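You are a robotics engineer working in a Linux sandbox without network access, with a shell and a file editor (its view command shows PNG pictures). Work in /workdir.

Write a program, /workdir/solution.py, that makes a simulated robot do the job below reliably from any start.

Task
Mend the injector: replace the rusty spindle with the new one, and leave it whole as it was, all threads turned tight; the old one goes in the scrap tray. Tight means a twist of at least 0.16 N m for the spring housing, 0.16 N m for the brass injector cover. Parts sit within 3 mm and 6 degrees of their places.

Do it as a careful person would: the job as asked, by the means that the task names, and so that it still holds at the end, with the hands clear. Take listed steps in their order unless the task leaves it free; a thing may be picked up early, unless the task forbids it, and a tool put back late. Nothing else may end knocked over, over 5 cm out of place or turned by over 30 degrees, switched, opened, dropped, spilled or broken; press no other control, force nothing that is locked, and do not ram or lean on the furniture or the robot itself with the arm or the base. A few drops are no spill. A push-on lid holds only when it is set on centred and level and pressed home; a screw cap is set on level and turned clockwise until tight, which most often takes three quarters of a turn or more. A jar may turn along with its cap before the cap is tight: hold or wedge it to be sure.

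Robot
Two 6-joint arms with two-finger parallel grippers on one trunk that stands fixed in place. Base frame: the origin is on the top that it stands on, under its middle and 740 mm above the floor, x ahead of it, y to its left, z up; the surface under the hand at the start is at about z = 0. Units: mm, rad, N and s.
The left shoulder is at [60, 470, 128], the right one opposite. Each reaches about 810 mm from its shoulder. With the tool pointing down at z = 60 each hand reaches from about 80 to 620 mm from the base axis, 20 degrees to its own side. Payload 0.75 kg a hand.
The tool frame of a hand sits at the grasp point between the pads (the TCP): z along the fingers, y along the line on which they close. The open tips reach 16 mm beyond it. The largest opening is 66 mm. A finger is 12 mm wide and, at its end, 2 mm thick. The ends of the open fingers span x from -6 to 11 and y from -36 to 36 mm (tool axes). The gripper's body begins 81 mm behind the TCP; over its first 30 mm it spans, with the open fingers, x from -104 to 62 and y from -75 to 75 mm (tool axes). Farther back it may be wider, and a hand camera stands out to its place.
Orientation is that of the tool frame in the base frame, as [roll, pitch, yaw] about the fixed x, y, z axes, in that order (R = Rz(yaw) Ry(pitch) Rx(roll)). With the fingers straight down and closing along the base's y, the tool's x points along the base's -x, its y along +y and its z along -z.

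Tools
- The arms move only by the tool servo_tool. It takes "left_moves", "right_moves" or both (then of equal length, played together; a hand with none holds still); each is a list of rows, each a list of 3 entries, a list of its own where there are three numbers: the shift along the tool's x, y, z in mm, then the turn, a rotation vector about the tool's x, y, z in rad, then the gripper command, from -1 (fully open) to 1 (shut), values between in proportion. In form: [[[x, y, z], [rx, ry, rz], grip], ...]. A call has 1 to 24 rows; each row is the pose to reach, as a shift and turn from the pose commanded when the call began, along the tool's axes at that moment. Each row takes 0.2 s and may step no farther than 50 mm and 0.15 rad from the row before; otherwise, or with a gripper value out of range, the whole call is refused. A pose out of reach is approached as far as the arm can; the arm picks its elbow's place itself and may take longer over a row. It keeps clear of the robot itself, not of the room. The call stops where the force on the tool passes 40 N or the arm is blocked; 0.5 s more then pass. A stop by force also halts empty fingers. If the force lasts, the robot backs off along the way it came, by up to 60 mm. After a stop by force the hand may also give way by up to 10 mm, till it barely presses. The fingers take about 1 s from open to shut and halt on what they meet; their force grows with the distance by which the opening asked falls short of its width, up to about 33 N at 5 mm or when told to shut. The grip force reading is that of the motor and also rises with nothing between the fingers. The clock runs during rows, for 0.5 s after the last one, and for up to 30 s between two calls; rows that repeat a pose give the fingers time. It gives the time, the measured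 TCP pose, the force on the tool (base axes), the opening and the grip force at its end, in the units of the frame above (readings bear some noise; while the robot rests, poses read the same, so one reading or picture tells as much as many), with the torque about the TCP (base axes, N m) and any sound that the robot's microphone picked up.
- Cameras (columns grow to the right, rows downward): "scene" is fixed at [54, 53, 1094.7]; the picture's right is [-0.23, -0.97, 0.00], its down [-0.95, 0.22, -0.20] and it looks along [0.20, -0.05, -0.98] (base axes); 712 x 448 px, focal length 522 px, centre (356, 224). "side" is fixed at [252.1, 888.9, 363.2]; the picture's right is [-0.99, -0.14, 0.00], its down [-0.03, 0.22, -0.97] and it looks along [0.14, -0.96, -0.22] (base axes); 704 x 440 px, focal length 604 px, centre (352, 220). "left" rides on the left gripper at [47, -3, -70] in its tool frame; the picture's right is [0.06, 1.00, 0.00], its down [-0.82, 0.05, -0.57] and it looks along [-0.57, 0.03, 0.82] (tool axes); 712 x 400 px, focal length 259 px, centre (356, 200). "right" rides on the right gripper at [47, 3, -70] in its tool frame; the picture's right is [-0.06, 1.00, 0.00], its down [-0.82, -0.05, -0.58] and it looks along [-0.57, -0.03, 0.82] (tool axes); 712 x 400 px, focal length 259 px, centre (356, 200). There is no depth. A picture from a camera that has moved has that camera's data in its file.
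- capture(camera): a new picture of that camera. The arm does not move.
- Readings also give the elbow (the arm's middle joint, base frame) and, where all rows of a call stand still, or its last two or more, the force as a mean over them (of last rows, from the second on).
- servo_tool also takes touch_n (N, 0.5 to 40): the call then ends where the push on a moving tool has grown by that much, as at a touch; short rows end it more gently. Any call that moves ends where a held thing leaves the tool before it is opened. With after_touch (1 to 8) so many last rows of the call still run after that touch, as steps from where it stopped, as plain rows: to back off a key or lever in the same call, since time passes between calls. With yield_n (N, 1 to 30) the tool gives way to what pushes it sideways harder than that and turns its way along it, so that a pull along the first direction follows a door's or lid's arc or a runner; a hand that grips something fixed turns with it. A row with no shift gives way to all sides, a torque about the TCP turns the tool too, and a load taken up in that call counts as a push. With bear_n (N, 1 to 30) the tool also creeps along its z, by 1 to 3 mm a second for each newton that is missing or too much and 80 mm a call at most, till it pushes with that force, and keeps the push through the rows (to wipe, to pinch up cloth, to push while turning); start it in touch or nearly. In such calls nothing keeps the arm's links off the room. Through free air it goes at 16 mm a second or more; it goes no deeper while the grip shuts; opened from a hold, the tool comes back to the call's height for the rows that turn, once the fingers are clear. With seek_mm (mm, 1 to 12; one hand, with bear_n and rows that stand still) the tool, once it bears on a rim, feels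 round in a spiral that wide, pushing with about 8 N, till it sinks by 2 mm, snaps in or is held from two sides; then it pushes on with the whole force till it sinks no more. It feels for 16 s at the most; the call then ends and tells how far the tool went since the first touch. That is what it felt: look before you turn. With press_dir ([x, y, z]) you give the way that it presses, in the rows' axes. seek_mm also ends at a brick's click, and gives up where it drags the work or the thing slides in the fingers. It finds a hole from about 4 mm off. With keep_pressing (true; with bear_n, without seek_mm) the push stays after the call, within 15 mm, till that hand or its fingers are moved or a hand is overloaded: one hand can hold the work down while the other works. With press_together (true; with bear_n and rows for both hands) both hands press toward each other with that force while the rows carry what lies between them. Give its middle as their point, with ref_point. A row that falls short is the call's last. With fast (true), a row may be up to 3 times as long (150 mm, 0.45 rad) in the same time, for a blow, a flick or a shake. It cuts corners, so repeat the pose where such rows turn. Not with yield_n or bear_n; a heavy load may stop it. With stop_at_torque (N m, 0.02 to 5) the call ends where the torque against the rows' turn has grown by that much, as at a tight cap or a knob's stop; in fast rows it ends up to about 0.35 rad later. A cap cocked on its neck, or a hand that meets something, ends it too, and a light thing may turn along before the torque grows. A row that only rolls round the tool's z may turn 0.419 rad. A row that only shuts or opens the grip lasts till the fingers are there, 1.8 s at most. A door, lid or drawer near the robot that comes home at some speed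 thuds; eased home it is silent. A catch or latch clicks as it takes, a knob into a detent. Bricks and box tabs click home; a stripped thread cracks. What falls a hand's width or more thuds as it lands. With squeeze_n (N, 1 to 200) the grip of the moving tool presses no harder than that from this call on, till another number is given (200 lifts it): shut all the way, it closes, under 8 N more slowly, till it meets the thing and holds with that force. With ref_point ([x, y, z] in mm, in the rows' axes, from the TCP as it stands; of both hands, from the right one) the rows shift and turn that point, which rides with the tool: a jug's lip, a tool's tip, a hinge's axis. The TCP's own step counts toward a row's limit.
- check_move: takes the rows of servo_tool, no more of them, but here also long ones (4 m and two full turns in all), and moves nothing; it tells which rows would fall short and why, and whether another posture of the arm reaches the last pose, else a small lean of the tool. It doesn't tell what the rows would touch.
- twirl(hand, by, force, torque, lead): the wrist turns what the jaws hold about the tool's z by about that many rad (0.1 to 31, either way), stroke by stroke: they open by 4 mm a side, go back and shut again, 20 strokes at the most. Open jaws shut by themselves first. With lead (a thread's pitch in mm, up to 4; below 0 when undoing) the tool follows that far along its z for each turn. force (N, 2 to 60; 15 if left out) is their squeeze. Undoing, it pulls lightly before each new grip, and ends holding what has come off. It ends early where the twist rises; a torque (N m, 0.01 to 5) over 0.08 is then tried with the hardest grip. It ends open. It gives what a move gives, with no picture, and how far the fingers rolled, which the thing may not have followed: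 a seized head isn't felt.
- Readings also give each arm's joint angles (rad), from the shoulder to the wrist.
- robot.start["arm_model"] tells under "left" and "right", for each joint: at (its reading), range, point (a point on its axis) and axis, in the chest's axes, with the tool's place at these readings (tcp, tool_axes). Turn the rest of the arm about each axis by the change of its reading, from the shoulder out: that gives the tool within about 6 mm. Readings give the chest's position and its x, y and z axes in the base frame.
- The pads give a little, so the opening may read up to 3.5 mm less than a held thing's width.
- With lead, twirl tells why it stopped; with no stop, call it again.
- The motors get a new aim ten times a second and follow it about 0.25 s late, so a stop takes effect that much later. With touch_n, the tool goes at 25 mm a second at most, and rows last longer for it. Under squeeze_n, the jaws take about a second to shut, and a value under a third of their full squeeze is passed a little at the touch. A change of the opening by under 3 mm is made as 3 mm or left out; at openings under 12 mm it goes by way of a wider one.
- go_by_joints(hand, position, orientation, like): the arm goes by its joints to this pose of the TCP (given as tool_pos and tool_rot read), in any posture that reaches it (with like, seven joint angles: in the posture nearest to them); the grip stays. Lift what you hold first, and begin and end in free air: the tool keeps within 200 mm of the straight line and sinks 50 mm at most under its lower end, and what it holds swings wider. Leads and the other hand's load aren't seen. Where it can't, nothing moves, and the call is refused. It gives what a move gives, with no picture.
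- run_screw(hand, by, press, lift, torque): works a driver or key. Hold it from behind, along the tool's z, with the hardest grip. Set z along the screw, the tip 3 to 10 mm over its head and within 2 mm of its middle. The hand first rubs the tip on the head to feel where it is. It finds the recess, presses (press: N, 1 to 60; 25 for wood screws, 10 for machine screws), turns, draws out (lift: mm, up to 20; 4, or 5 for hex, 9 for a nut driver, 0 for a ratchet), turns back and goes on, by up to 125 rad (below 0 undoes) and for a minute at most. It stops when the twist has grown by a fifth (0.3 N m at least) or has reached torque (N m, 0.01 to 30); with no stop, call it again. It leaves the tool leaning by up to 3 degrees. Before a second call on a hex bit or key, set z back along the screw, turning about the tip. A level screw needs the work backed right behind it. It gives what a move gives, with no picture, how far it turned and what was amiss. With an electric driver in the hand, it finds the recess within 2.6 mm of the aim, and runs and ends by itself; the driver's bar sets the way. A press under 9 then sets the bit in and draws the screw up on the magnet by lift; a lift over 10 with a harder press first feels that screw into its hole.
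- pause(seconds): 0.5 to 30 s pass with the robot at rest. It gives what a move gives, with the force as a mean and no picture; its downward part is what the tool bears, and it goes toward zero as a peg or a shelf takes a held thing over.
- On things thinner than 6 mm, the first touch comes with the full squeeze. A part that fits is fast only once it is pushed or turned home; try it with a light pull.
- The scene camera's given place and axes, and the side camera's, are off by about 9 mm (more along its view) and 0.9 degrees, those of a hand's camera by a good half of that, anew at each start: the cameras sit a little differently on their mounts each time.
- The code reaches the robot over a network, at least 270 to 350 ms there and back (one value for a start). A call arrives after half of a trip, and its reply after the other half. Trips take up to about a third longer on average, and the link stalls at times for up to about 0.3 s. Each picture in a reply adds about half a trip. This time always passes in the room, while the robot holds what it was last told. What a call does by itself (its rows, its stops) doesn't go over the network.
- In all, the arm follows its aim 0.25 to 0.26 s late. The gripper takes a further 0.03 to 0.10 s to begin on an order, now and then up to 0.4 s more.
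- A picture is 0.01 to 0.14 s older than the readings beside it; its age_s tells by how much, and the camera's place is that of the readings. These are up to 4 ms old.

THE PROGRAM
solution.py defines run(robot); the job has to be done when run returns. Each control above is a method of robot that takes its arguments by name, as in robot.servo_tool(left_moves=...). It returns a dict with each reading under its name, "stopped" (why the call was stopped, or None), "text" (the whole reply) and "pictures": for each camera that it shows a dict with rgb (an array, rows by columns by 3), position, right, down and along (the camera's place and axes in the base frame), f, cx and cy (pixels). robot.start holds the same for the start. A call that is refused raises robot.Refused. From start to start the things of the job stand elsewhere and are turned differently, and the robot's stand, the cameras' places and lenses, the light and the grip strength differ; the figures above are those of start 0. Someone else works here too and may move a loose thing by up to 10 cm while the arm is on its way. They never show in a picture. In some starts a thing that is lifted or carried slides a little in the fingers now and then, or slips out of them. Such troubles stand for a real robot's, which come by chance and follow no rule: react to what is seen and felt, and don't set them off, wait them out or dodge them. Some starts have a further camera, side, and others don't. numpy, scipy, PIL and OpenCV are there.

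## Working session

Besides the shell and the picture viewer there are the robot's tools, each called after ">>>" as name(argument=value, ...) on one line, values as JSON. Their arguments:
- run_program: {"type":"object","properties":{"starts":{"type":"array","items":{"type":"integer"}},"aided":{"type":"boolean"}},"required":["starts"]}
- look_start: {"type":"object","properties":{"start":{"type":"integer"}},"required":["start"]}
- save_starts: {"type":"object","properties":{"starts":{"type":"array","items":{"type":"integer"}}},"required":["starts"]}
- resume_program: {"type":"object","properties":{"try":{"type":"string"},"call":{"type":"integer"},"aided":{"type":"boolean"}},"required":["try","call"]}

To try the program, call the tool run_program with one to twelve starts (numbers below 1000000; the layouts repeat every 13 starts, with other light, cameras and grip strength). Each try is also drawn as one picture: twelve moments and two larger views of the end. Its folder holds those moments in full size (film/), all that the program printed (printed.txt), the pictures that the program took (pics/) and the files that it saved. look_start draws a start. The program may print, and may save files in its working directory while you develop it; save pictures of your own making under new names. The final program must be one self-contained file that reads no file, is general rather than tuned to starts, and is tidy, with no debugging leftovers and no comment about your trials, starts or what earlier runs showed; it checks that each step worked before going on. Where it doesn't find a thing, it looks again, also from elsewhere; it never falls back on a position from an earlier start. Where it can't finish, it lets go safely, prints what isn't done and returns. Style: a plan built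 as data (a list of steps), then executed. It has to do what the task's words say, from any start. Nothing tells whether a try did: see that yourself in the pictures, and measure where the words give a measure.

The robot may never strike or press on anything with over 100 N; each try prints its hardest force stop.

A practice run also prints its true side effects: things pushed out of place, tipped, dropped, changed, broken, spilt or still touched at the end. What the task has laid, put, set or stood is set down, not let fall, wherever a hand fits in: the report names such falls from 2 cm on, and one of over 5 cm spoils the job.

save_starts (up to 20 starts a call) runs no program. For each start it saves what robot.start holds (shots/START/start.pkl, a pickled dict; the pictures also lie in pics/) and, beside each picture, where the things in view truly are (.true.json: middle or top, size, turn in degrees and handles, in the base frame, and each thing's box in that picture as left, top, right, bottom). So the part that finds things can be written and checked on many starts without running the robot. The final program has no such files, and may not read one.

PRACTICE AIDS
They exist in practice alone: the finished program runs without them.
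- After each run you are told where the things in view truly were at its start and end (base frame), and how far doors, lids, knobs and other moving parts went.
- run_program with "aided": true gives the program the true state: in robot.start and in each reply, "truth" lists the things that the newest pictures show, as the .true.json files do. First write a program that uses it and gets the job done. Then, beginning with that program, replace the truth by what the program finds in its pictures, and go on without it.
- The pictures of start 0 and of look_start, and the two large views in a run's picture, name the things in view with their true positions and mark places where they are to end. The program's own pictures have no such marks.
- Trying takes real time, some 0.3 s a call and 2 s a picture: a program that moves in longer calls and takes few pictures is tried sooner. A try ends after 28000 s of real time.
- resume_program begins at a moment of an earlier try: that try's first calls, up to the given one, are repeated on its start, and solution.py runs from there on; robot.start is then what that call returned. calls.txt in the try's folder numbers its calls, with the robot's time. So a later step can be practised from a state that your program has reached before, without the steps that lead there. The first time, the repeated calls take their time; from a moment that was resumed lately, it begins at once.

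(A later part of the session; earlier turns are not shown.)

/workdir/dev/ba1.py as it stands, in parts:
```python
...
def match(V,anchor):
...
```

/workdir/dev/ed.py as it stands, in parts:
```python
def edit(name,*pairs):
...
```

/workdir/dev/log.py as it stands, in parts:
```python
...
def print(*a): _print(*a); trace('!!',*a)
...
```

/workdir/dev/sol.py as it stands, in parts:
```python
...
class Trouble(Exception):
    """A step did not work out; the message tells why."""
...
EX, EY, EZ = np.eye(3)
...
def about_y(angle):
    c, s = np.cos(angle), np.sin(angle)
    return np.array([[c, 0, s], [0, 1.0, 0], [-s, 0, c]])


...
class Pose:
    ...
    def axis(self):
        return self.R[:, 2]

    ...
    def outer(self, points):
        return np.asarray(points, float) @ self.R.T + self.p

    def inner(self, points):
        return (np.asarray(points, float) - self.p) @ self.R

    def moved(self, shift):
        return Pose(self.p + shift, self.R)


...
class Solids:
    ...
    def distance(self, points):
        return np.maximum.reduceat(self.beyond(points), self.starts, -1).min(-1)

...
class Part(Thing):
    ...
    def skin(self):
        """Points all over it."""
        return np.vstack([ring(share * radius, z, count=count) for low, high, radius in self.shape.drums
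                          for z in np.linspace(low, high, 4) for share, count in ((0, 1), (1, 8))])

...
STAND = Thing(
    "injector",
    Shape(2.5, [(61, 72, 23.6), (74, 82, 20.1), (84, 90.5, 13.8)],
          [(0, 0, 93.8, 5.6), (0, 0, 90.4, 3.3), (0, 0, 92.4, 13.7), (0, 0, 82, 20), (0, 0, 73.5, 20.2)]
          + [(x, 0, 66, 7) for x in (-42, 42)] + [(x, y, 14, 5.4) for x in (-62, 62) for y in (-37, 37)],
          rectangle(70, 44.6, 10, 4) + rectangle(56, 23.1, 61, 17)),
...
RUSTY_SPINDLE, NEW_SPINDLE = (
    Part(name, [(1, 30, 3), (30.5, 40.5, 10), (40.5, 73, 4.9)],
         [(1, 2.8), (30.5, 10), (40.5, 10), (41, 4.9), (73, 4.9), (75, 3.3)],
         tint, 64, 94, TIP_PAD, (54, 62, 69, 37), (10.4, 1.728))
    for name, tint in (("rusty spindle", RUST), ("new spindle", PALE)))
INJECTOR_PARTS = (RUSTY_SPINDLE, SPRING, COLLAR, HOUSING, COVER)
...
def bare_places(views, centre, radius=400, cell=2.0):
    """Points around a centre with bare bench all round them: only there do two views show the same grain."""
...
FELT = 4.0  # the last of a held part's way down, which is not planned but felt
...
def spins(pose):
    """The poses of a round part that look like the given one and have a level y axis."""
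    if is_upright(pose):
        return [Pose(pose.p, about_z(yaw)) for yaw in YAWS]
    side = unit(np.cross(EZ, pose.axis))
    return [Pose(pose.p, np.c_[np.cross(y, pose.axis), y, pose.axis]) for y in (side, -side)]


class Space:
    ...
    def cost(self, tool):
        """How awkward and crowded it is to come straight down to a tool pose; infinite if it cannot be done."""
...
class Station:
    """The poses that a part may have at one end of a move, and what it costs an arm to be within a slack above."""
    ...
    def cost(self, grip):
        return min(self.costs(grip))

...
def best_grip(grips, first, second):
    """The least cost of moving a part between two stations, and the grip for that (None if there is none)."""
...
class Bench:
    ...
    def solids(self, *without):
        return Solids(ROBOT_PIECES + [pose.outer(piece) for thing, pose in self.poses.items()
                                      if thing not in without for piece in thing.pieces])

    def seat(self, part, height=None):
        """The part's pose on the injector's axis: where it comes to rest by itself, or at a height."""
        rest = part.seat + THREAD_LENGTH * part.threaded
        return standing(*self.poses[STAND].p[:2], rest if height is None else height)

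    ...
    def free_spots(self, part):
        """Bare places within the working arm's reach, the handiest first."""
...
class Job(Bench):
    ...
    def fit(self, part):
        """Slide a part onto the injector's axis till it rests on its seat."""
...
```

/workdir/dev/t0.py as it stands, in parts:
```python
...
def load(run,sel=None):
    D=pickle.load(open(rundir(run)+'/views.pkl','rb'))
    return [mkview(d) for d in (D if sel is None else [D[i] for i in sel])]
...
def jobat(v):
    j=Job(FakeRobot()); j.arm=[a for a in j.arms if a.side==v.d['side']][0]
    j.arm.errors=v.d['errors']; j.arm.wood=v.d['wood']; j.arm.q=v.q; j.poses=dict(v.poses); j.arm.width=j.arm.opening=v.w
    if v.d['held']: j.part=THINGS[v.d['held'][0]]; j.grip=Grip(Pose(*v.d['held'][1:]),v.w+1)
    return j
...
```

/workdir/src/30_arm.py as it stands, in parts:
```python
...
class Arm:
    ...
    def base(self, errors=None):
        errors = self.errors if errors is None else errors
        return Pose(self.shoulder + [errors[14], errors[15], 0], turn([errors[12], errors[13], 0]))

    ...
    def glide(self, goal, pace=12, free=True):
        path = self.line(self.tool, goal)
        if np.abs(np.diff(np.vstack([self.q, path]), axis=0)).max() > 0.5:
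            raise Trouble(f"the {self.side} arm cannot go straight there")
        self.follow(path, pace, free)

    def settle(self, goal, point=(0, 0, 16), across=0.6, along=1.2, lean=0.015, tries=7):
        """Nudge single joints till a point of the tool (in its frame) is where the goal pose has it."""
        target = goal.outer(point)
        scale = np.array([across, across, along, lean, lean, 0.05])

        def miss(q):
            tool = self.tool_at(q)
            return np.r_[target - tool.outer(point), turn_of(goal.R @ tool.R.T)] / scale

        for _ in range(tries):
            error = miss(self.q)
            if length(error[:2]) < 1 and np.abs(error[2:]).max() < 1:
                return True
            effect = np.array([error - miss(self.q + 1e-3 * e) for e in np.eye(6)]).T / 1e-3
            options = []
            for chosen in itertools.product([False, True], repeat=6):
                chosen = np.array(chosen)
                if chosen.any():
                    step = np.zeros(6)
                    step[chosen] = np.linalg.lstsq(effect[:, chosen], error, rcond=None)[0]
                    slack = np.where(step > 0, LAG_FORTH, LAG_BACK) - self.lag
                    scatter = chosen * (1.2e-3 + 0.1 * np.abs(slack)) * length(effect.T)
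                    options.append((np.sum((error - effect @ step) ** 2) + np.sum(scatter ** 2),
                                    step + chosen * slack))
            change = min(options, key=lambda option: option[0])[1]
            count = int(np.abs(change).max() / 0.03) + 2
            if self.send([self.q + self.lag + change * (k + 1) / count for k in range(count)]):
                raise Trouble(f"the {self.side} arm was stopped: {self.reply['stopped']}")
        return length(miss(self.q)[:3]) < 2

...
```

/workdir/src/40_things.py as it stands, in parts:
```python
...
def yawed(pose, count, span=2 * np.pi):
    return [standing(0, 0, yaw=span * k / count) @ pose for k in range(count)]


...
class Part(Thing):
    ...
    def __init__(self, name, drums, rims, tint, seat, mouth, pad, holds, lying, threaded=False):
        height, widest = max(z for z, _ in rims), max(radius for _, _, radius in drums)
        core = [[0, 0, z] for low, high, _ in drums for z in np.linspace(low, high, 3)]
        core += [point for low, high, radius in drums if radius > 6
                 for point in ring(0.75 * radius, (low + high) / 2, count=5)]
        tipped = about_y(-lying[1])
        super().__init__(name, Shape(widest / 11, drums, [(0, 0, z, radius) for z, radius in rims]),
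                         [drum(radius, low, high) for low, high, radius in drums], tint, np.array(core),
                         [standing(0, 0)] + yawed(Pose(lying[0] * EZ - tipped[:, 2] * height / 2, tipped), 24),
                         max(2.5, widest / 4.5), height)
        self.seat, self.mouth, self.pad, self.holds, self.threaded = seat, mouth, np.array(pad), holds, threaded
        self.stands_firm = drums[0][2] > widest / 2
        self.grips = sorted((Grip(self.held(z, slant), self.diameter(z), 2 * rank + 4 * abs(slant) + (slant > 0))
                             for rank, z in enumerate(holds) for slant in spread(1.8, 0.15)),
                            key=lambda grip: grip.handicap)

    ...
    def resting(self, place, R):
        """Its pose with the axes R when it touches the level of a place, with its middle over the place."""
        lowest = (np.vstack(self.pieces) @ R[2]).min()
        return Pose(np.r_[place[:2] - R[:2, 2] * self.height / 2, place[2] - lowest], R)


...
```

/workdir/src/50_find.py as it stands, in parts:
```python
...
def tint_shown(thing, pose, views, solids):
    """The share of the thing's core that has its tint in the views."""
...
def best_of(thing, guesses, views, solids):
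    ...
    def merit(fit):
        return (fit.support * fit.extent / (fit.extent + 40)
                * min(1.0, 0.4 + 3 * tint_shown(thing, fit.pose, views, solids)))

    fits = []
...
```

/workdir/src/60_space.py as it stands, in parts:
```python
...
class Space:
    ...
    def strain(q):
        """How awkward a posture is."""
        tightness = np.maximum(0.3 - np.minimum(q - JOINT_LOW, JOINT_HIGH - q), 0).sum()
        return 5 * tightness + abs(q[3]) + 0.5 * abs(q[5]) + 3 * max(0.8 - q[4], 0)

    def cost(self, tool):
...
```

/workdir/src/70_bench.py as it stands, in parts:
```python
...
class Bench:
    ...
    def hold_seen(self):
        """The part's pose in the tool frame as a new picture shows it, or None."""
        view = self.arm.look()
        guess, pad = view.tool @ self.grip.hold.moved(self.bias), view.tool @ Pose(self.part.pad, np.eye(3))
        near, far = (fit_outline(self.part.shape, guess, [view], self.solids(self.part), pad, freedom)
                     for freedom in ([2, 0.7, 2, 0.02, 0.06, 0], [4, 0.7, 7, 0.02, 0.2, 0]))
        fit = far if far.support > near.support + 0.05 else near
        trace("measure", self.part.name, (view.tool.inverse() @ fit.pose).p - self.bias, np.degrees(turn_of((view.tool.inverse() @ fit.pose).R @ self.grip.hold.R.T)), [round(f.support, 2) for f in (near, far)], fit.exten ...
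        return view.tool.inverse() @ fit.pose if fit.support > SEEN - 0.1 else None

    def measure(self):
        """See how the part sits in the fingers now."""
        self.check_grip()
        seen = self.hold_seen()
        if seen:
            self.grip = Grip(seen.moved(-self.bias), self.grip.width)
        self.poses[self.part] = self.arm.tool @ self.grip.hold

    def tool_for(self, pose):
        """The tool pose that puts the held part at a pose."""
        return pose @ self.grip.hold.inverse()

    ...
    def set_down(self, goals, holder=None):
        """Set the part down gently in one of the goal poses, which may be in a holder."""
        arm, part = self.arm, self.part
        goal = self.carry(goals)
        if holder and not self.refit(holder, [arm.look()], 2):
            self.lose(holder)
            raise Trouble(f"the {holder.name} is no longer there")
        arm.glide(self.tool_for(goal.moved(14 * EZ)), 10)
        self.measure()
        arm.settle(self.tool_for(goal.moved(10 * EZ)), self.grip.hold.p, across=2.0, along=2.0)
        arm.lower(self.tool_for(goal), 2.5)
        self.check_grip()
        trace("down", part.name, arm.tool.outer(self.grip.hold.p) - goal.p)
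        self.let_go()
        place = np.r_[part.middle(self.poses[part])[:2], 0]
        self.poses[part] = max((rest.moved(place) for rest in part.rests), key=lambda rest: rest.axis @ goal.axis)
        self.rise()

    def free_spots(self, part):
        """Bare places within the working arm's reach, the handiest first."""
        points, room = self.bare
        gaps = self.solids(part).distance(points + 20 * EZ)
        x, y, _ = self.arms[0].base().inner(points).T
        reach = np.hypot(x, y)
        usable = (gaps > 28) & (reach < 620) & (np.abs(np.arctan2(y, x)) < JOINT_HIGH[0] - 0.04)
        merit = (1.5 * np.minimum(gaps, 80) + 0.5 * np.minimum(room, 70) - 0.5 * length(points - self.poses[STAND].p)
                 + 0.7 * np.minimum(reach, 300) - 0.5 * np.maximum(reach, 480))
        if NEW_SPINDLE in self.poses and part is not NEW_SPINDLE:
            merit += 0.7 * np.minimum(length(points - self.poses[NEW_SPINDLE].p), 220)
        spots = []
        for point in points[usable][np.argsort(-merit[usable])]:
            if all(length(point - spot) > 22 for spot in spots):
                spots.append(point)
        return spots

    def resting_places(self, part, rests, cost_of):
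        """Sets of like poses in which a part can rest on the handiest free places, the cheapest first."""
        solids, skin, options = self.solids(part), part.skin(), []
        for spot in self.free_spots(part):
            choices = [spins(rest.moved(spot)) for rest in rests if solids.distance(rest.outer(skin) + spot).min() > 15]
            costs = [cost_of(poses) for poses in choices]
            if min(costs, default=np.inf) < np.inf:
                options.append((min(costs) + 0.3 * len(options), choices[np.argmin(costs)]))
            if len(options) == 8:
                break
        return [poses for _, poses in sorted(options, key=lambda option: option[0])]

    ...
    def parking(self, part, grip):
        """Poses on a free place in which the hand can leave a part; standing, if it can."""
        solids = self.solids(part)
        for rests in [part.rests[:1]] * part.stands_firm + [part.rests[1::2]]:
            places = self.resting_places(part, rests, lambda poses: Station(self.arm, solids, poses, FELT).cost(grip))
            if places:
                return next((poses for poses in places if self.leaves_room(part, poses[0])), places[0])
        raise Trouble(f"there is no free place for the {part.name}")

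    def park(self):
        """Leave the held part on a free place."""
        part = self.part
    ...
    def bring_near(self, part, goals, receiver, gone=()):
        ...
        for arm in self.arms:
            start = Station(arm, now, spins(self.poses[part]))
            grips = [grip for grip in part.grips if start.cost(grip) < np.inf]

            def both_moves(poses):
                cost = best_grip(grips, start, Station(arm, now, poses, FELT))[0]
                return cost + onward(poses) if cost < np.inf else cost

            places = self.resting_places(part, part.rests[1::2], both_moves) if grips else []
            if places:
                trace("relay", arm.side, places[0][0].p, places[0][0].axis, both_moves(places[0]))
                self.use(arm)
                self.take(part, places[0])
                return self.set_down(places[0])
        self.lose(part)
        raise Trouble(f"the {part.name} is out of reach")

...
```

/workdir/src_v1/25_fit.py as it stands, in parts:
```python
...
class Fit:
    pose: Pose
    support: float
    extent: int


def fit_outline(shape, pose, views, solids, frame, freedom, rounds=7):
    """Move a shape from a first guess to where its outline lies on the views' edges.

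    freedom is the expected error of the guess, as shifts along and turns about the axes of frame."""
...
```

View /workdir/m0.png

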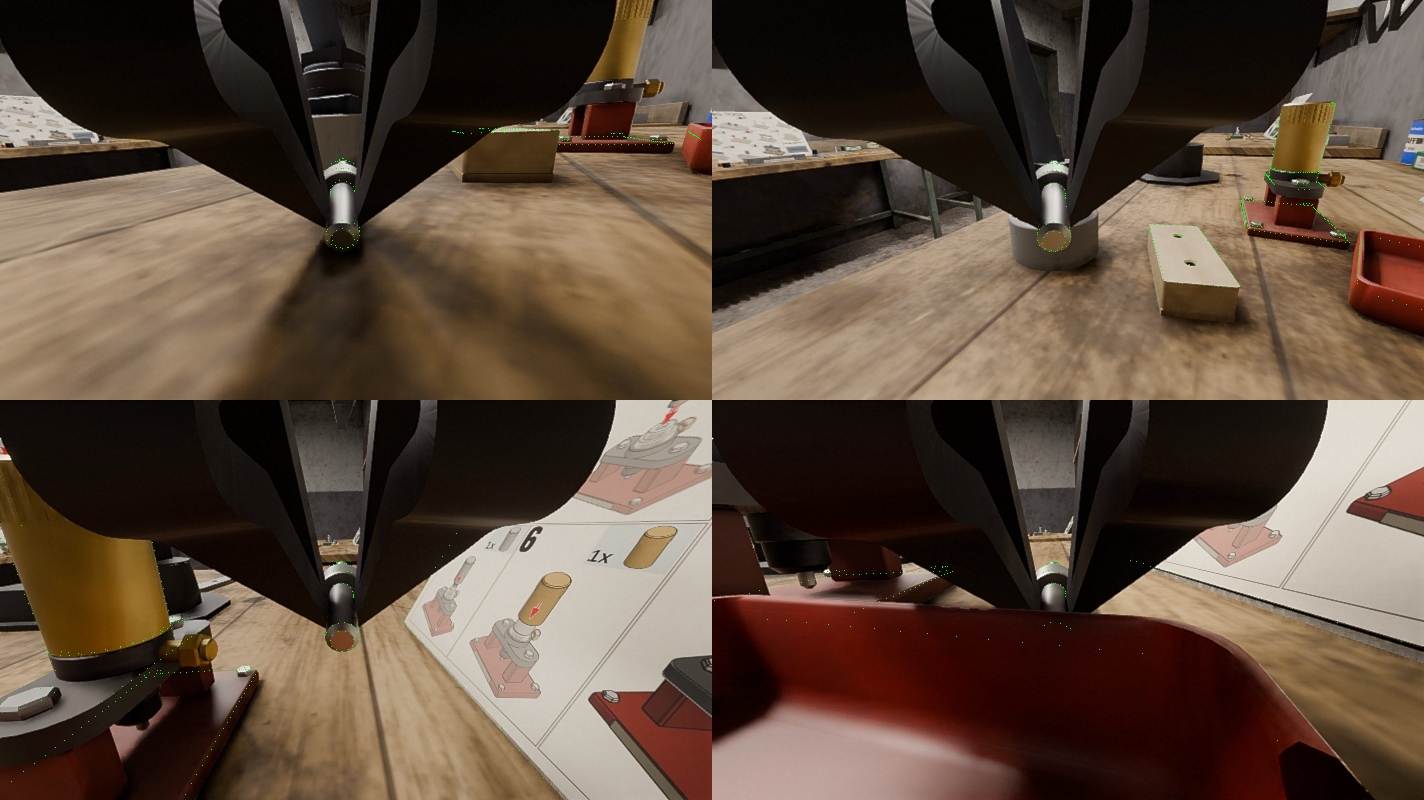

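```bash
cd /workdir/dev && cat > slips.py <<'EOF'
import sys,re,numpy as np,glob
for d in sys.argv[1:]:
    last=None; tag=''
    for l in open(d+'/log.txt',errors='ignore'):
        if l.startswith('=='): tag=l.strip()
        if l.startswith('closed'): last=None
        m=re.match(r'measure (.*?) \[(.*?)\] \[(.*?)\] \[(.*?)\] (\d+)',l)
        if m:
            p=np.array(m[2].split(),float); r=np.array(m[3].split(),float); s=eval(m[4])
            if last is not None and last[0]==m[1] and (np.linalg.norm(p-last[1])>2.5 or np.abs(r).max()>4) or max(s)<0.45: print(d[-14:],tag,'|',m[1],(p-last[1]).round(1) if last else None,r,s,m[5])
            last=(m[1],p)
EOF
python3 slips.py ../runs/021_* ../runs/018_* | cut -c1-200; python3 - <<'EOF'
from t0 import *
sol.trace=lambda *a:None
V=load('021_start6'); v=[x for x in V if x.tag.startswith('lay')][0]
j=jobat(v); S=[x for x in V if x.tag.startswith('survey')]; j.bare=bare_places(S,j.poses[STAND].p)
print({t.name:p.p.round() for t,p in j.poses.items()})
j.arms[0].errors=S[0].d['errors']
part=NEW_SPINDLE; now,then=j.solids(part),j.solids(part,*INJECTOR_PARTS)
end=Station(j.arms[0],then,spins(j.seat(part)),FELT); arm=j.arms[1]
start=Station(arm,now,spins(j.poses[part])); grips=[g for g in part.grips if start.cost(g)<np.inf]
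t=time.time()
for k,spot in enumerate(j.free_spots(part)):
    best=(np.inf,)
    for rest in part.rests[1::2]:
        if now.distance(rest.outer(part.skin())+spot).min()<15: continue
        poses=spins(rest.moved(spot))
        a=best_grip(grips,start,Station(arm,now,poses,FELT))[0]
        if a<np.inf:
            b=best_grip(part.grips,Station(j.arms[0],then,poses),end)[0]
            best=min(best,(a+b,a,b,tuple(rest.axis.round(1))))
    if best[0]<np.inf: print(k,spot.round(),np.round(best[:3],1),best[3],'%.1f'%(time.time()-t))
print(k,time.time()-t)
EOF
```

```text
ns/021_start10 == lay the rusty spindle in the scrap tray 0 553.30 | rusty spindle [ 1.6 -0.5  2.4] [0.57 2.06 0.  ] (0.66, 0.61) 79
ns/021_start12 == fit the new spindle 0 631.20 | new spindle [-1.1 -0.1  2.7] [-0.19 -0.53 -0.  ] (0.76, 0.76) 222
ns/021_start13 == fit the spring 0 743.30 | blue pressure spring [ 1.6  0.  -4.4] [-0.82 -4.84 -0.  ] (0.84, 0.71) 136
ns/021_start16 == set the spring aside 0 434.90 | blue pressure spring [-0.3  0.   0.1] [-1.15 -4.07 -0.  ] (0.78, 0.73) 134
ns/021_start16 == lay the rusty spindle in the scrap tray 0 548.40 | rusty spindle [ 2.4 -2.5 -0.3] [ 2.62  2.85 -0.  ] (0.64, 0.66) 65
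ns/021_start16 == fit the spring 0 693.70 | blue pressure spring [ 1.7  0.2 -0.6] [-1.44 10.41  0.  ] (0.56, 0.54) 109
ns/021_start16 == fit the collar 0 791.00 | bronze spring collar [-1.7  0.3  3.2] [-1.75  0.57 -0.  ] (0.83, 0.83) 113
ns/021_start24 == set the collar aside 0 388.00 | bronze spring collar [ 0.6  0.  -0.4] [-0.36  5.37  0.  ] (0.9, 0.89) 110
uns/021_start4 == set the spring aside 0 441.40 | blue pressure spring [ 1.5  0.  -2.7] [-0.06  0.08  0.  ] (0.81, 0.81) 124
uns/021_start4 == fit the new spindle 0 621.30 | new spindle [ 1.5  0.1 -3. ] [-0.17 -0.41  0.  ] (0.72, 0.72) 182
uns/021_start4 == fit the new spindle 0 621.30 | new spindle [ 2.  -0.3 -2.6] [0.21 1.3  0.  ] (0.71, 0.71) 137
uns/021_start6 == lay the new spindle ready 0 94.80 | new spindle [11.4 -0.2 15.5] [-0.13 24.44 -0.  ] (0.57, 0.63) 54
uns/018_start1 == lay the rusty spindle in the scrap tray 0 496.80 | rusty spindle [ 0.9 -2.3  0.6] [2.08 0.79 0.  ] (0.72, 0.55) 100
uns/018_start3 == lay the rusty spindle in the scrap tray 0 478.50 | rusty spindle [1.5 1.1 2.4] [-1.14  1.91 -0.  ] (0.73, 0.69) 74
uns/018_start3 == fit the new spindle 0 579.90 | new spindle [ 3.8 -2.9  1.2] [ 2.35  3.36 -0.  ] (0.63, 0.41) 121
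uns/018_start6 == lay the rusty spindle in the scrap tray 0 484.90 | rusty spindle [-0.9  4.6  2. ] [-3.96 -0.   -0.  ] (0.59, 0.43) 103
uns/018_start6 == lay the rusty spindle in the scrap tray 0 484.90 | rusty spindle [-2.1 -1.4 -1.7] [ 1.16 -2.09 -0.  ] (0.79, 0.68) 88
uns/018_start7 == lay the rusty spindle in the scrap tray 0 481.30 | rusty spindle [-2.4  0.   1.1] [-0.   -1.18 -0.  ] (0.67, 0.63) 58
uns/018_start7 == lay the rusty spindle in the scrap tray 0 481.30 | rusty spindle [-3.9  0.2  5.5] [-0.11  0.02  0.  ] (0.77, 0.78) 63
uns/018_start7 == fit the cover 1 1188.30 | brass injector cover [-2.2 -0.3  1.2] [ 0.08 -1.5   0.  ] (0.68, 0.58) 154
uns/018_start8 == lay the rusty spindle in the scrap tray 0 487.70 | rusty spindle [-2.2  0.2  3.5] [-0.06 -0.13 -0.  ] (0.85, 0.86) 66
{'leaflet': array([546., 178.,   1.]), 'scrap tray': array([311.,  47.,  -2.]), 'brass injector cover': array([237., 197.,  74.]), 'injector': array([237., 197.,   1.]), 'spindle block': array([132.,   0.,   1.]), 'new spindle': array([  69., -110.,   17.]), 'rusty spindle': array([237., 197.,  64.]), 'blue pressure spring': array([237., 197., 105.]), 'bronze spring collar': array([237., 197., 130.]), 'spring housing': array([237., 197.,  84.])}
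3 [377. 167.   0.] [30.5 17.1 13.4] (np.float64(-0.5), np.float64(-0.9), np.float64(-0.2)) 1.0
6 [347. 167.   0.] [30.8 17.4 13.4] (np.float64(-0.0), np.float64(-1.0), np.float64(-0.2)) 1.6
11 [197.  67.   0.] [30.6 17.1 13.4] (np.float64(0.5), np.float64(-0.9), np.float64(-0.2)) 2.7
13 [387. 147.   0.] [31.4 17.3 14. ] (np.float64(-0.5), np.float64(-0.9), np.float64(-0.2)) 3.2
16 [397. 177.   0.] [30.8 18.1 12.7] (np.float64(-0.0), np.float64(-1.0), np.float64(-0.2)) 3.8
17 [327. 187.   0.] [30.2 17.3 12.9] (np.float64(-0.0), np.float64(-1.0), np.float64(-0.2)) 3.9
18 [217.  77.   0.] [32.3 18.1 14.2] (np.float64(0.5), np.float64(-0.9), np.float64(-0.2)) 4.2
21 [157. 147.   0.] [35.9 20.3 15.6] (np.float64(-0.0), np.float64(-1.0), np.float64(-0.2)) 4.4
22 [407. 157.   0.] [30.1 16.7 13.4] (np.float64(-0.5), np.float64(-0.9), np.float64(-0.2)) 4.6
24 [177.  77.   0.] [30.  16.8 13.2] (np.float64(0.9), np.float64(-0.5), np.float64(-0.2)) 5.0
25 [207.  47.   0.] [32.6 18.2 14.4] (np.float64(0.5), np.float64(-0.9), np.float64(-0.2)) 5.6
29 [167.  97.   0.] [29.8 17.  12.8] (np.float64(0.5), np.float64(-0.9), np.float64(-0.2)) 6.2
33 [227.  57.   0.] [34.2 18.4 15.8] (np.float64(-0.5), np.float64(-0.9), np.float64(-0.2)) 6.7
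34 [187.  37.   0.] [31.  16.7 14.3] (np.float64(0.5), np.float64(-0.9), np.float64(-0.2)) 7.0
36 [417. 137.   0.] [30.3 16.8 13.5] (np.float64(-0.5), np.float64(-0.9), np.float64(-0.2)) 7.2
49 [417.  97.   0.] [31.1 16.5 14.6] (np.float64(-0.0), np.float64(-1.0), np.float64(-0.2)) 8.4
50 [417.  57.   0.] [31.9 16.9 15. ] (np.float64(-0.5), np.float64(-0.9), np.float64(-0.2)) 8.7
51 [427.  77.   0.] [32.9 17.4 15.5] (np.float64(-0.0), np.float64(-1.0), np.float64(-0.2)) 8.8
52 [407.  37.   0.] [32.4 17.6 14.8] (np.float64(-0.9), np.float64(-0.5), np.float64(-0.2)) 9.1
54 [407.   7.   0.] [32.2 17.2 14.9] (np.float64(-0.9), np.float64(-0.5), np.float64(-0.2)) 9.8
55 [407. -23.   0.] [31.3 17.4 13.9] (np.float64(-0.9), np.float64(0.5), np.float64(-0.2)) 10.3
58 [397. -43.   0.] [31.4 17.4 14. ] (np.float64(-0.9), np.float64(0.5), np.float64(-0.2)) 11.1
71 12.410972118377686
```

```bash
cd /workdir && sed -n '/== set the spring aside/,/== draw the rusty/p;/== fit the spring 0/,/== fit the spring housing/p' runs/021_start16/log.txt | grep -av "^notice" | cut -c1-200
```

```text
== set the spring aside 0 434.90
   [view 52]
   [view 53]
   [view 54]
refit blue pressure spring [126.34 139.83 105.23] [-0.59  0.36  0.23] 0.79 468
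  way left 0.60 5.14 [-1.32 -0.07  2.01  0.01  1.11  0.83]
   [view 55]
refit blue pressure spring [125.89 139.79 105.18] [-0.45 -0.04 -0.06] 0.80 183
   [view 56]
refit blue pressure spring [126.43 139.71 105.09] [ 0.53 -0.08 -0.08] 0.76 177
closed blue pressure spring 18.60 | true [ -1.   0. 118.] tilt 1
   [view 57]
measure blue pressure spring [ 5.04 -0.52 25.83] [ 1.05  1.88 -0.  ] [0.64, 0.61] 114
bias blue pressure spring [-1.07  0.09  1.92] [ 0.19 -0.74  2.66]
   [view 58]
measure blue pressure spring [ 5.93 -0.75 23.94] [0.06 0.82 0.  ] [0.69, 0.71] 133
   [view 59]
measure blue pressure spring [ 5.59 -0.71 24.05] [-1.15 -4.07 -0.  ] [0.78, 0.73] 134
   [view 60]
measure blue pressure spring [ 5.78 -0.63 24.07] [-0.96  1.72  0.  ] [0.76, 0.77] 134
down blue pressure spring [ 2.51 -0.94  2.79] | true [ 229. -185.   15.] tilt 2
   ~moved 501.40 blue pressure spring [369.0, -35.0, 16.0] -> [370.0, -37.0, 13.0] 0 tool [352.57 -54.    28.01]
   [view 61]
refit blue pressure spring [350.37 -56.04  -0.  ] [ 1.09 -2.82 -0.  ] 0.91 197
== draw the rusty spindle out 0 504.70
== fit the spring 0 693.70
   [view 91]
   [view 92]
   [view 93]
refit blue pressure spring [350.22 -55.55   0.58] [-0.16  0.5   0.58] 0.88 590
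  way left 1.20 4.06 [-1.12  0.83  1.01  0.32  1.08 -0.66]
   [view 94]
refit blue pressure spring [350.55 -55.39   0.5 ] [ 0.33  0.16 -0.08] 0.88 198
   [view 95]
refit blue pressure spring [350.9  -55.63   0.46] [ 0.34 -0.24 -0.03] 0.86 198
closed blue pressure spring 18.40 | true [ 229. -188.   13.] tilt 0
   [view 96]
measure blue pressure spring [ 5.77 -0.51 23.68] [-1.11 -0.52 -0.  ] [0.81, 0.75] 132
bias blue pressure spring [-0.38  0.03  0.67] [ 0.07 -0.93  0.96]
   [view 97]
measure blue pressure spring [ 5.86 -0.46 23.54] [ 0.29 -0.    0.  ] [0.81, 0.81] 131
   [view 98]
measure blue pressure spring [ 5.78 -0.45 24.13] [-0.25  1.2   0.  ] [0.65, 0.66] 133
   [view 99]
measure blue pressure spring [ 5.85 -0.31 24.01] [-0.19  0.18  0.  ] [0.68, 0.69] 132
aligned blue pressure spring [-0.13 -0.52 36.24] | true [ -1.  -1. 155.] tilt 2
  want 132.00 [ -0.93   1.62 127.76]
  want 122.00 [ -0.37   1.79 117.64]
  want 112.00 [ -0.3    1.62 107.61]
   [view 100]
measure blue pressure spring [ 7.55 -0.06 23.45] [-1.44 10.41  0.  ] [0.56, 0.54] 109
inserted blue pressure spring [ 1.06  1.04 -1.29] [-0.07 -0.16  0.98] | true [  0.  -1. 118.] tilt 1
   [view 101]
   [view 102]
   [view 103]
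refit blue pressure spring [126.33 138.7  105.35] [-0.59 -0.76  0.35] 0.79 469
== fit the collar 0 791.00
   [view 104]
   [view 105]
   [view 106]
refit bronze spring collar [115.27 265.94   0.42] [ 0.15 -0.12  0.46] 0.88 468
  way left 0.60 6.81 [-1.2  -0.23  2.62 -0.05  0.68  1.03]
   [view 107]
refit bronze spring collar [115.92 265.94   0.41] [ 0.65  0.   -0.01] 0.80 157
   [view 108]
refit bronze spring collar [115.93 265.8    0.45] [ 0.01 -0.15  0.04] 0.84 157
closed bronze spring collar 19.70 | true [-17. 126.   6.] tilt 0
   [view 109]
measure bronze spring collar [ 7.12 -0.81 17.63] [-0.6   2.15 -0.  ] [0.83, 0.82] 114
bias bronze spring collar [ 1.15 -0.07 -2.18] [ 2.56 -0.28 -1.43]
   [view 110]
measure bronze spring collar [ 5.4  -0.5  20.81] [-1.75  0.57 -0.  ] [0.83, 0.83] 113
   [view 111]
measure bronze spring collar [ 5.28 -0.42 21.06] [ 0.38 -1.13  0.  ] [0.79, 0.79] 113
   [view 112]
measure bronze spring collar [ 5.02 -0.44 21.3 ] [ 0.54 -0.69 -0.  ] [0.81, 0.8] 113
aligned bronze spring collar [-0.27  0.31 11.19] | true [ -1.   0. 149.] tilt 2
   [view 113]
measure bronze spring collar [ 4.66 -0.42 21.84] [ 0.45 -0.54 -0.  ] [0.83, 0.83] 113
inserted bronze spring collar [-0.27 -0.97 -0.82] [ 0.01 -0.    1.  ] | true [  0.   0. 137.] tilt 2
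   ~moved 845.00 bronze spring collar [140.0, 150.0, 137.0] -> [138.0, 150.0, 141.0] 2 tool [126.87 138.03 155.74]
   ~moved 846.50 bronze spring collar [138.0, 150.0, 141.0] -> [140.0, 150.0, 136.0] 0 tool [126.76 137.88 156.  ]
   [view 114]
   [view 115]
   [view 116]
refit bronze spring collar [126.57 139.56 130.47] [-0.36  0.09  0.47] 0.84 420
== fit the spring housing 0 863.90
```

```bash
cd /workdir/dev && cat > e_tmp.py <<'EOF'
from ed import edit
edit('25_fit.py',
'''    support: float
    extent: int
''',
'''    support: float
    extent: int

    @property
    def evidence(self):
        return self.support * self.extent / (self.extent + 40)
''')
edit('50_find.py',
'''        return (fit.support * fit.extent / (fit.extent + 40)
                * min(1.0, 0.4 + 3 * tint_shown(thing, fit.pose, views, solids)))
''',
'''        return fit.evidence * min(1.0, 0.4 + 3 * tint_shown(thing, fit.pose, views, solids))
''')
edit('30_arm.py',
'''            count = int(np.abs(change).max() / 0.03) + 2
''',
'''            count = int(np.abs(change).max() / 0.03) + 2
            if count > 12:
                raise Trouble(f"the {self.side} hand is too far from its place")
''')
edit('60_space.py',
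'''        return 5 * tightness + abs(q[3]) + 0.5 * abs(q[5]) + 3 * max(0.8 - q[4], 0)
''',
'''        return 5 * tightness + 3 * max(1.2 - q[2], 0) + abs(q[3]) + 3 * max(0.8 - q[4], 0) + 0.5 * abs(q[5])
''')
edit('40_things.py',
'''        self.stands_firm = drums[0][2] > widest / 2
''',
'''        self.stands_firm = drums[0][2] > widest / 2
        self.leanings = [pose for tip in (1.1, 2.2) for pose in yawed(self.resting(np.zeros(3), about_y(tip)), 8)]
''')
edit('70_bench.py',
'fit = far if far.support > near.support + 0.05 else near','fit = far if far.evidence > near.evidence + 0.04 else near',
'''        arm.glide(self.tool_for(goal.moved(14 * EZ)), 10)
        self.measure()
''',
'''        arm.glide(self.tool_for(goal.moved(18 * EZ)), 10)
''',
('    def free_spots(self, part):','        reach = np.hypot'),
'''    def free_spots(self, part, arm):
        """Bare places within an arm's reach, the handiest first."""
        points, room = self.bare
        gaps = self.solids(part).distance(points + 20 * EZ)
        x, y, _ = arm.base().inner(points).T
''',
'def resting_places(self, part, rests, cost_of):','def resting_places(self, part, rests, arm, cost_of):',
'for spot in self.free_spots(part):','for spot in self.free_spots(part, arm):',
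('        solids = self.solids(part)\n        for rests in [part.rests[:1]]','            if places:\n                return next'),
'''        solids = self.solids(part)

        def cost_of(poses):
            return Station(self.arm, solids, poses, FELT).cost(grip)

        ways = [part.rests[:1]] * part.stands_firm + [part.rests[1::2], part.leanings]
        for rests, arm in itertools.product(ways, (self.arms[0], self.arm)):
            places = self.resting_places(part, rests, arm, cost_of)
''',
'self.resting_places(part, part.rests[1::2], both_moves)','self.resting_places(part, part.rests[1::2], receiver, both_moves)',
)
EOF
python3 e_tmp.py && ./build.sh log.py && timeout 550 python3 t14.py 021_start10 021_start12 021_start16 021_start4 018_start6
```

```text
021_start10 0.4s [334. 128.] c0.1 0.8s [344. 228.] c0.1 0.8s [274.  88.] c4.1 0.8s [384. 178.] c2.9 0.7s rusty 6.6 new 4.0
021_start12 0.1s [474. 197.] c0.1 0.6s [334. 347.] c0.1 0.6s [454. 287.] c3.5 0.6s [214. 257.] c1.7 0.6s rusty 5.6 new 29.4
021_start16 0.5s [177. 289.] c0.2 0.9s [237. 349.] c0.3 0.9s [217.  29.] c4.9 0.8s [247. 439.] c1.8 0.9s rusty 7.8 new 7.4
021_start4 0.4s [157. 330.] c0.1 0.6s [207.  90.] c0.9 0.7s [317.   0.] c4.1 0.7s [217. 140.] c3.9 0.6s rusty 7.3 new 6.3
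  relay by right to [346.71 177.3   10.4 ] [-0.   -0.99 -0.16]
018_start6 3.9s [197.  67.] c1.2 0.9s [347. 427.] c0.1 0.9s [147. 167.] c5.2 0.8s [287. 347.] c1.7 0.8s rusty 5.9 new 13.1
```

>>> run_program(starts=[6,19,15,17,18,20,21,22,23], aided=true)

```text
start 6: the program ran to its end; ended at 1525 s after 708 calls; force stops 0; side effects: none; picture: runs/022_start6/film.png
truly, at the start (base frame, mm): new spindle middle [96.0, -139.0, 10.0], turned 114.0 degrees; brass injector cover middle [240.0, 200.0, 114.0], turned -90.0 degrees; scrap tray top [315.0, 52.0, 4.0], turned 72.0 degrees; leaflet middle [552.0, 183.0, 133.0], turned -85.0 degrees
truly, at the end (base frame, mm): new spindle middle [240.0, 200.0, 102.0], turned -80.0 degrees; brass injector cover middle [240.0, 200.0, 114.0], turned -52.0 degrees; rusty spindle middle [319.0, 62.0, 14.0], turned 124.0 degrees; scrap tray top [315.0, 52.0, 4.0], turned 72.0 degrees; leaflet middle [552.0, 183.0, 133.0], turned -85.0 degrees
Trouble in the step 'fit the new spindle': the new spindle did not slide on
Trouble in the step 'fit the new spindle': the new spindle did not slide on
The injector is mended.

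start 19: the program ran to its end; ended at 1595 s after 720 calls; force stops 0; side effects: none; picture: runs/022_start19/film.png
truly, at the start (base frame, mm): new spindle middle [96.0, -139.0, 10.0], turned 114.0 degrees; brass injector cover middle [240.0, 200.0, 114.0], turned -90.0 degrees; scrap tray top [315.0, 52.0, 4.0], turned 72.0 degrees; leaflet middle [552.0, 183.0, 133.0], turned -85.0 degrees
truly, at the end (base frame, mm): new spindle middle [240.0, 200.0, 102.0], turned -171.0 degrees; brass injector cover middle [240.0, 200.0, 114.0], turned -60.0 degrees; rusty spindle middle [313.0, 50.0, 14.0], turned 126.0 degrees; scrap tray top [304.0, 50.0, 4.0], turned 72.0 degrees; leaflet middle [552.0, 183.0, 133.0], turned -85.0 degrees
Trouble in the step 'lay the new spindle ready': there is no way to take the new spindle
The injector is mended.

start 15: the program ran to its end; ended at 1303 s after 632 calls; force stops 0; side effects: none; picture: runs/022_start15/film.png
truly, at the start (base frame, mm): new spindle middle [109.0, 123.0, 38.0], turned 124.0 degrees; brass injector cover middle [140.0, 200.0, 114.0], turned -90.0 degrees; scrap tray top [230.0, -20.0, 4.0], turned -90.0 degrees; leaflet middle [436.0, 284.0, 133.0], turned -82.0 degrees; wax tin middle [527.0, -411.0, 23.0], turned -83.0 degrees; carton middle [540.0, -290.0, 45.0], turned -90.0 degrees; carton middle [526.0, 730.0, 23.0], turned -85.0 degrees
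truly, at the end (base frame, mm): new spindle middle [140.0, 200.0, 102.0], turned 139.0 degrees; brass injector cover middle [140.0, 200.0, 114.0], turned -63.0 degrees; rusty spindle middle [231.0, -15.0, 14.0], turned 159.0 degrees; scrap tray top [230.0, -20.0, 4.0], turned -90.0 degrees; leaflet middle [436.0, 284.0, 133.0], turned -82.0 degrees; wax tin middle [527.0, -411.0, 23.0], turned -83.0 degrees; carton middle [540.0, -290.0, 45.0], turned -90.0 degrees; carton middle [526.0, 730.0, 23.0], turned -85.0 degrees
The injector is mended.

start 17: the program ran to its end; ended at 1376 s after 645 calls; force stops 0; side effects: none; picture: runs/022_start17/film.png
truly, at the start (base frame, mm): new spindle middle [142.0, 124.0, 38.0], turned -27.0 degrees; brass injector cover middle [140.0, 200.0, 114.0], turned -90.0 degrees; scrap tray top [230.0, -20.0, 4.0], turned -90.0 degrees; leaflet middle [320.0, 292.0, 133.0], turned -78.0 degrees; wax tin middle [527.0, -411.0, 23.0], turned -83.0 degrees; carton middle [540.0, -290.0, 45.0], turned -90.0 degrees
truly, at the end (base frame, mm): new spindle middle [140.0, 200.0, 102.0], turned -16.0 degrees; brass injector cover middle [140.0, 200.0, 114.0], turned -57.0 degrees; rusty spindle middle [230.0, -17.0, 14.0], turned 135.0 degrees; scrap tray top [230.0, -20.0, 4.0], turned -90.0 degrees; leaflet middle [320.0, 292.0, 133.0], turned -78.0 degrees; wax tin middle [527.0, -411.0, 23.0], turned -83.0 degrees; carton middle [540.0, -290.0, 45.0], turned -90.0 degrees
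The injector is mended.

start 18: the program ran to its end; ended at 1323 s after 658 calls; force stops 0; side effects: none; picture: runs/022_start18/film.png
truly, at the start (base frame, mm): new spindle middle [173.0, 71.0, 38.0], turned -168.0 degrees; brass injector cover middle [240.0, 200.0, 114.0], turned -90.0 degrees; scrap tray top [330.0, -20.0, 4.0], turned -90.0 degrees; leaflet middle [478.0, 310.0, 133.0], turned -77.0 degrees; wax tin middle [627.0, -411.0, 23.0], turned -83.0 degrees
truly, at the end (base frame, mm): new spindle middle [240.0, 200.0, 102.0], turned -154.0 degrees; brass injector cover middle [240.0, 200.0, 114.0], turned -63.0 degrees; rusty spindle middle [329.0, -13.0, 14.0], turned 161.0 degrees; scrap tray top [330.0, -20.0, 4.0], turned -90.0 degrees; leaflet middle [478.0, 310.0, 133.0], turned -77.0 degrees; wax tin middle [627.0, -411.0, 23.0], turned -83.0 degrees
The injector is mended.

start 20: the program ran to its end; ended at 1344 s after 639 calls; force stops 0; side effects: none; picture: runs/022_start20/film.png
truly, at the start (base frame, mm): new spindle middle [191.0, 186.0, 38.0], turned 100.0 degrees; brass injector cover middle [140.0, 200.0, 114.0], turned -90.0 degrees; scrap tray top [230.0, -20.0, 4.0], turned -90.0 degrees; leaflet middle [470.0, 165.0, 133.0], turned -87.0 degrees; wax tin middle [527.0, -411.0, 23.0], turned -83.0 degrees; carton middle [540.0, -290.0, 45.0], turned -90.0 degrees
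truly, at the end (base frame, mm): new spindle middle [140.0, 200.0, 102.0], turned 85.0 degrees; brass injector cover middle [140.0, 200.0, 114.0], turned -56.0 degrees; rusty spindle middle [240.0, -16.0, 14.0], turned 141.0 degrees; scrap tray top [230.0, -20.0, 4.0], turned -90.0 degrees; leaflet middle [470.0, 165.0, 133.0], turned -87.0 degrees; wax tin middle [527.0, -411.0, 23.0], turned -83.0 degrees; carton middle [540.0, -290.0, 45.0], turned -90.0 degrees
The injector is mended.

start 21: the program ran to its end; ended at 1351 s after 638 calls; force stops 0; side effects: none; picture: runs/022_start21/film.png
truly, at the start (base frame, mm): new spindle middle [134.0, 44.0, 38.0], turned 53.0 degrees; brass injector cover middle [190.0, 200.0, 114.0], turned -90.0 degrees; scrap tray top [280.0, -20.0, 4.0], turned -90.0 degrees; leaflet middle [408.0, 287.0, 133.0], turned -95.0 degrees; wax tin middle [577.0, -411.0, 23.0], turned -83.0 degrees; carton middle [590.0, -290.0, 45.0], turned -90.0 degrees
truly, at the end (base frame, mm): new spindle middle [190.0, 200.0, 102.0], turned 144.0 degrees; brass injector cover middle [190.0, 200.0, 114.0], turned -56.0 degrees; rusty spindle middle [277.0, -13.0, 14.0], turned 161.0 degrees; scrap tray top [280.0, -20.0, 4.0], turned -90.0 degrees; leaflet middle [408.0, 287.0, 133.0], turned -95.0 degrees; wax tin middle [577.0, -411.0, 23.0], turned -83.0 degrees; carton middle [590.0, -290.0, 45.0], turned -90.0 degrees
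The injector is mended.

start 22: the program ran to its end; ended at 1342 s after 610 calls; force stops 0; side effects: none; picture: runs/022_start22/film.png
truly, at the start (base frame, mm): new spindle middle [134.0, 45.0, 38.0], turned -152.0 degrees; brass injector cover middle [240.0, 200.0, 114.0], turned -90.0 degrees; scrap tray top [330.0, -20.0, 4.0], turned -90.0 degrees; leaflet middle [454.0, 294.0, 133.0], turned -79.0 degrees; wax tin middle [627.0, -411.0, 23.0], turned -83.0 degrees
truly, at the end (base frame, mm): new spindle middle [240.0, 200.0, 102.0], turned -92.0 degrees; brass injector cover middle [240.0, 200.0, 114.0], turned -61.0 degrees; rusty spindle middle [333.0, -16.0, 14.0], turned 158.0 degrees; scrap tray top [330.0, -20.0, 4.0], turned -90.0 degrees; leaflet middle [454.0, 294.0, 133.0], turned -79.0 degrees; wax tin middle [627.0, -411.0, 23.0], turned -83.0 degrees
The injector is mended.

start 23: the program ran to its end; ended at 1407 s after 666 calls; force stops 0; side effects: none; picture: runs/022_start23/film.png
truly, at the start (base frame, mm): new spindle middle [184.0, 276.0, 38.0], turned 72.0 degrees; brass injector cover middle [190.0, 200.0, 114.0], turned -90.0 degrees; scrap tray top [280.0, -20.0, 4.0], turned -90.0 degrees; leaflet middle [531.0, 187.0, 133.0], turned -83.0 degrees; wax tin middle [577.0, -411.0, 23.0], turned -83.0 degrees; carton middle [576.0, 730.0, 23.0], turned -85.0 degrees; carton middle [590.0, -290.0, 45.0], turned -90.0 degrees
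truly, at the end (base frame, mm): new spindle middle [190.0, 200.0, 102.0], turned -91.0 degrees; brass injector cover middle [190.0, 200.0, 114.0], turned -57.0 degrees; rusty spindle middle [287.0, -19.0, 14.0], turned 155.0 degrees; scrap tray top [280.0, -20.0, 4.0], turned -90.0 degrees; leaflet middle [531.0, 187.0, 133.0], turned -83.0 degrees; wax tin middle [577.0, -411.0, 23.0], turned -83.0 degrees; carton middle [576.0, 730.0, 23.0], turned -85.0 degrees; carton middle [590.0, -290.0, 45.0], turned -90.0 degrees
The injector is mended.
```

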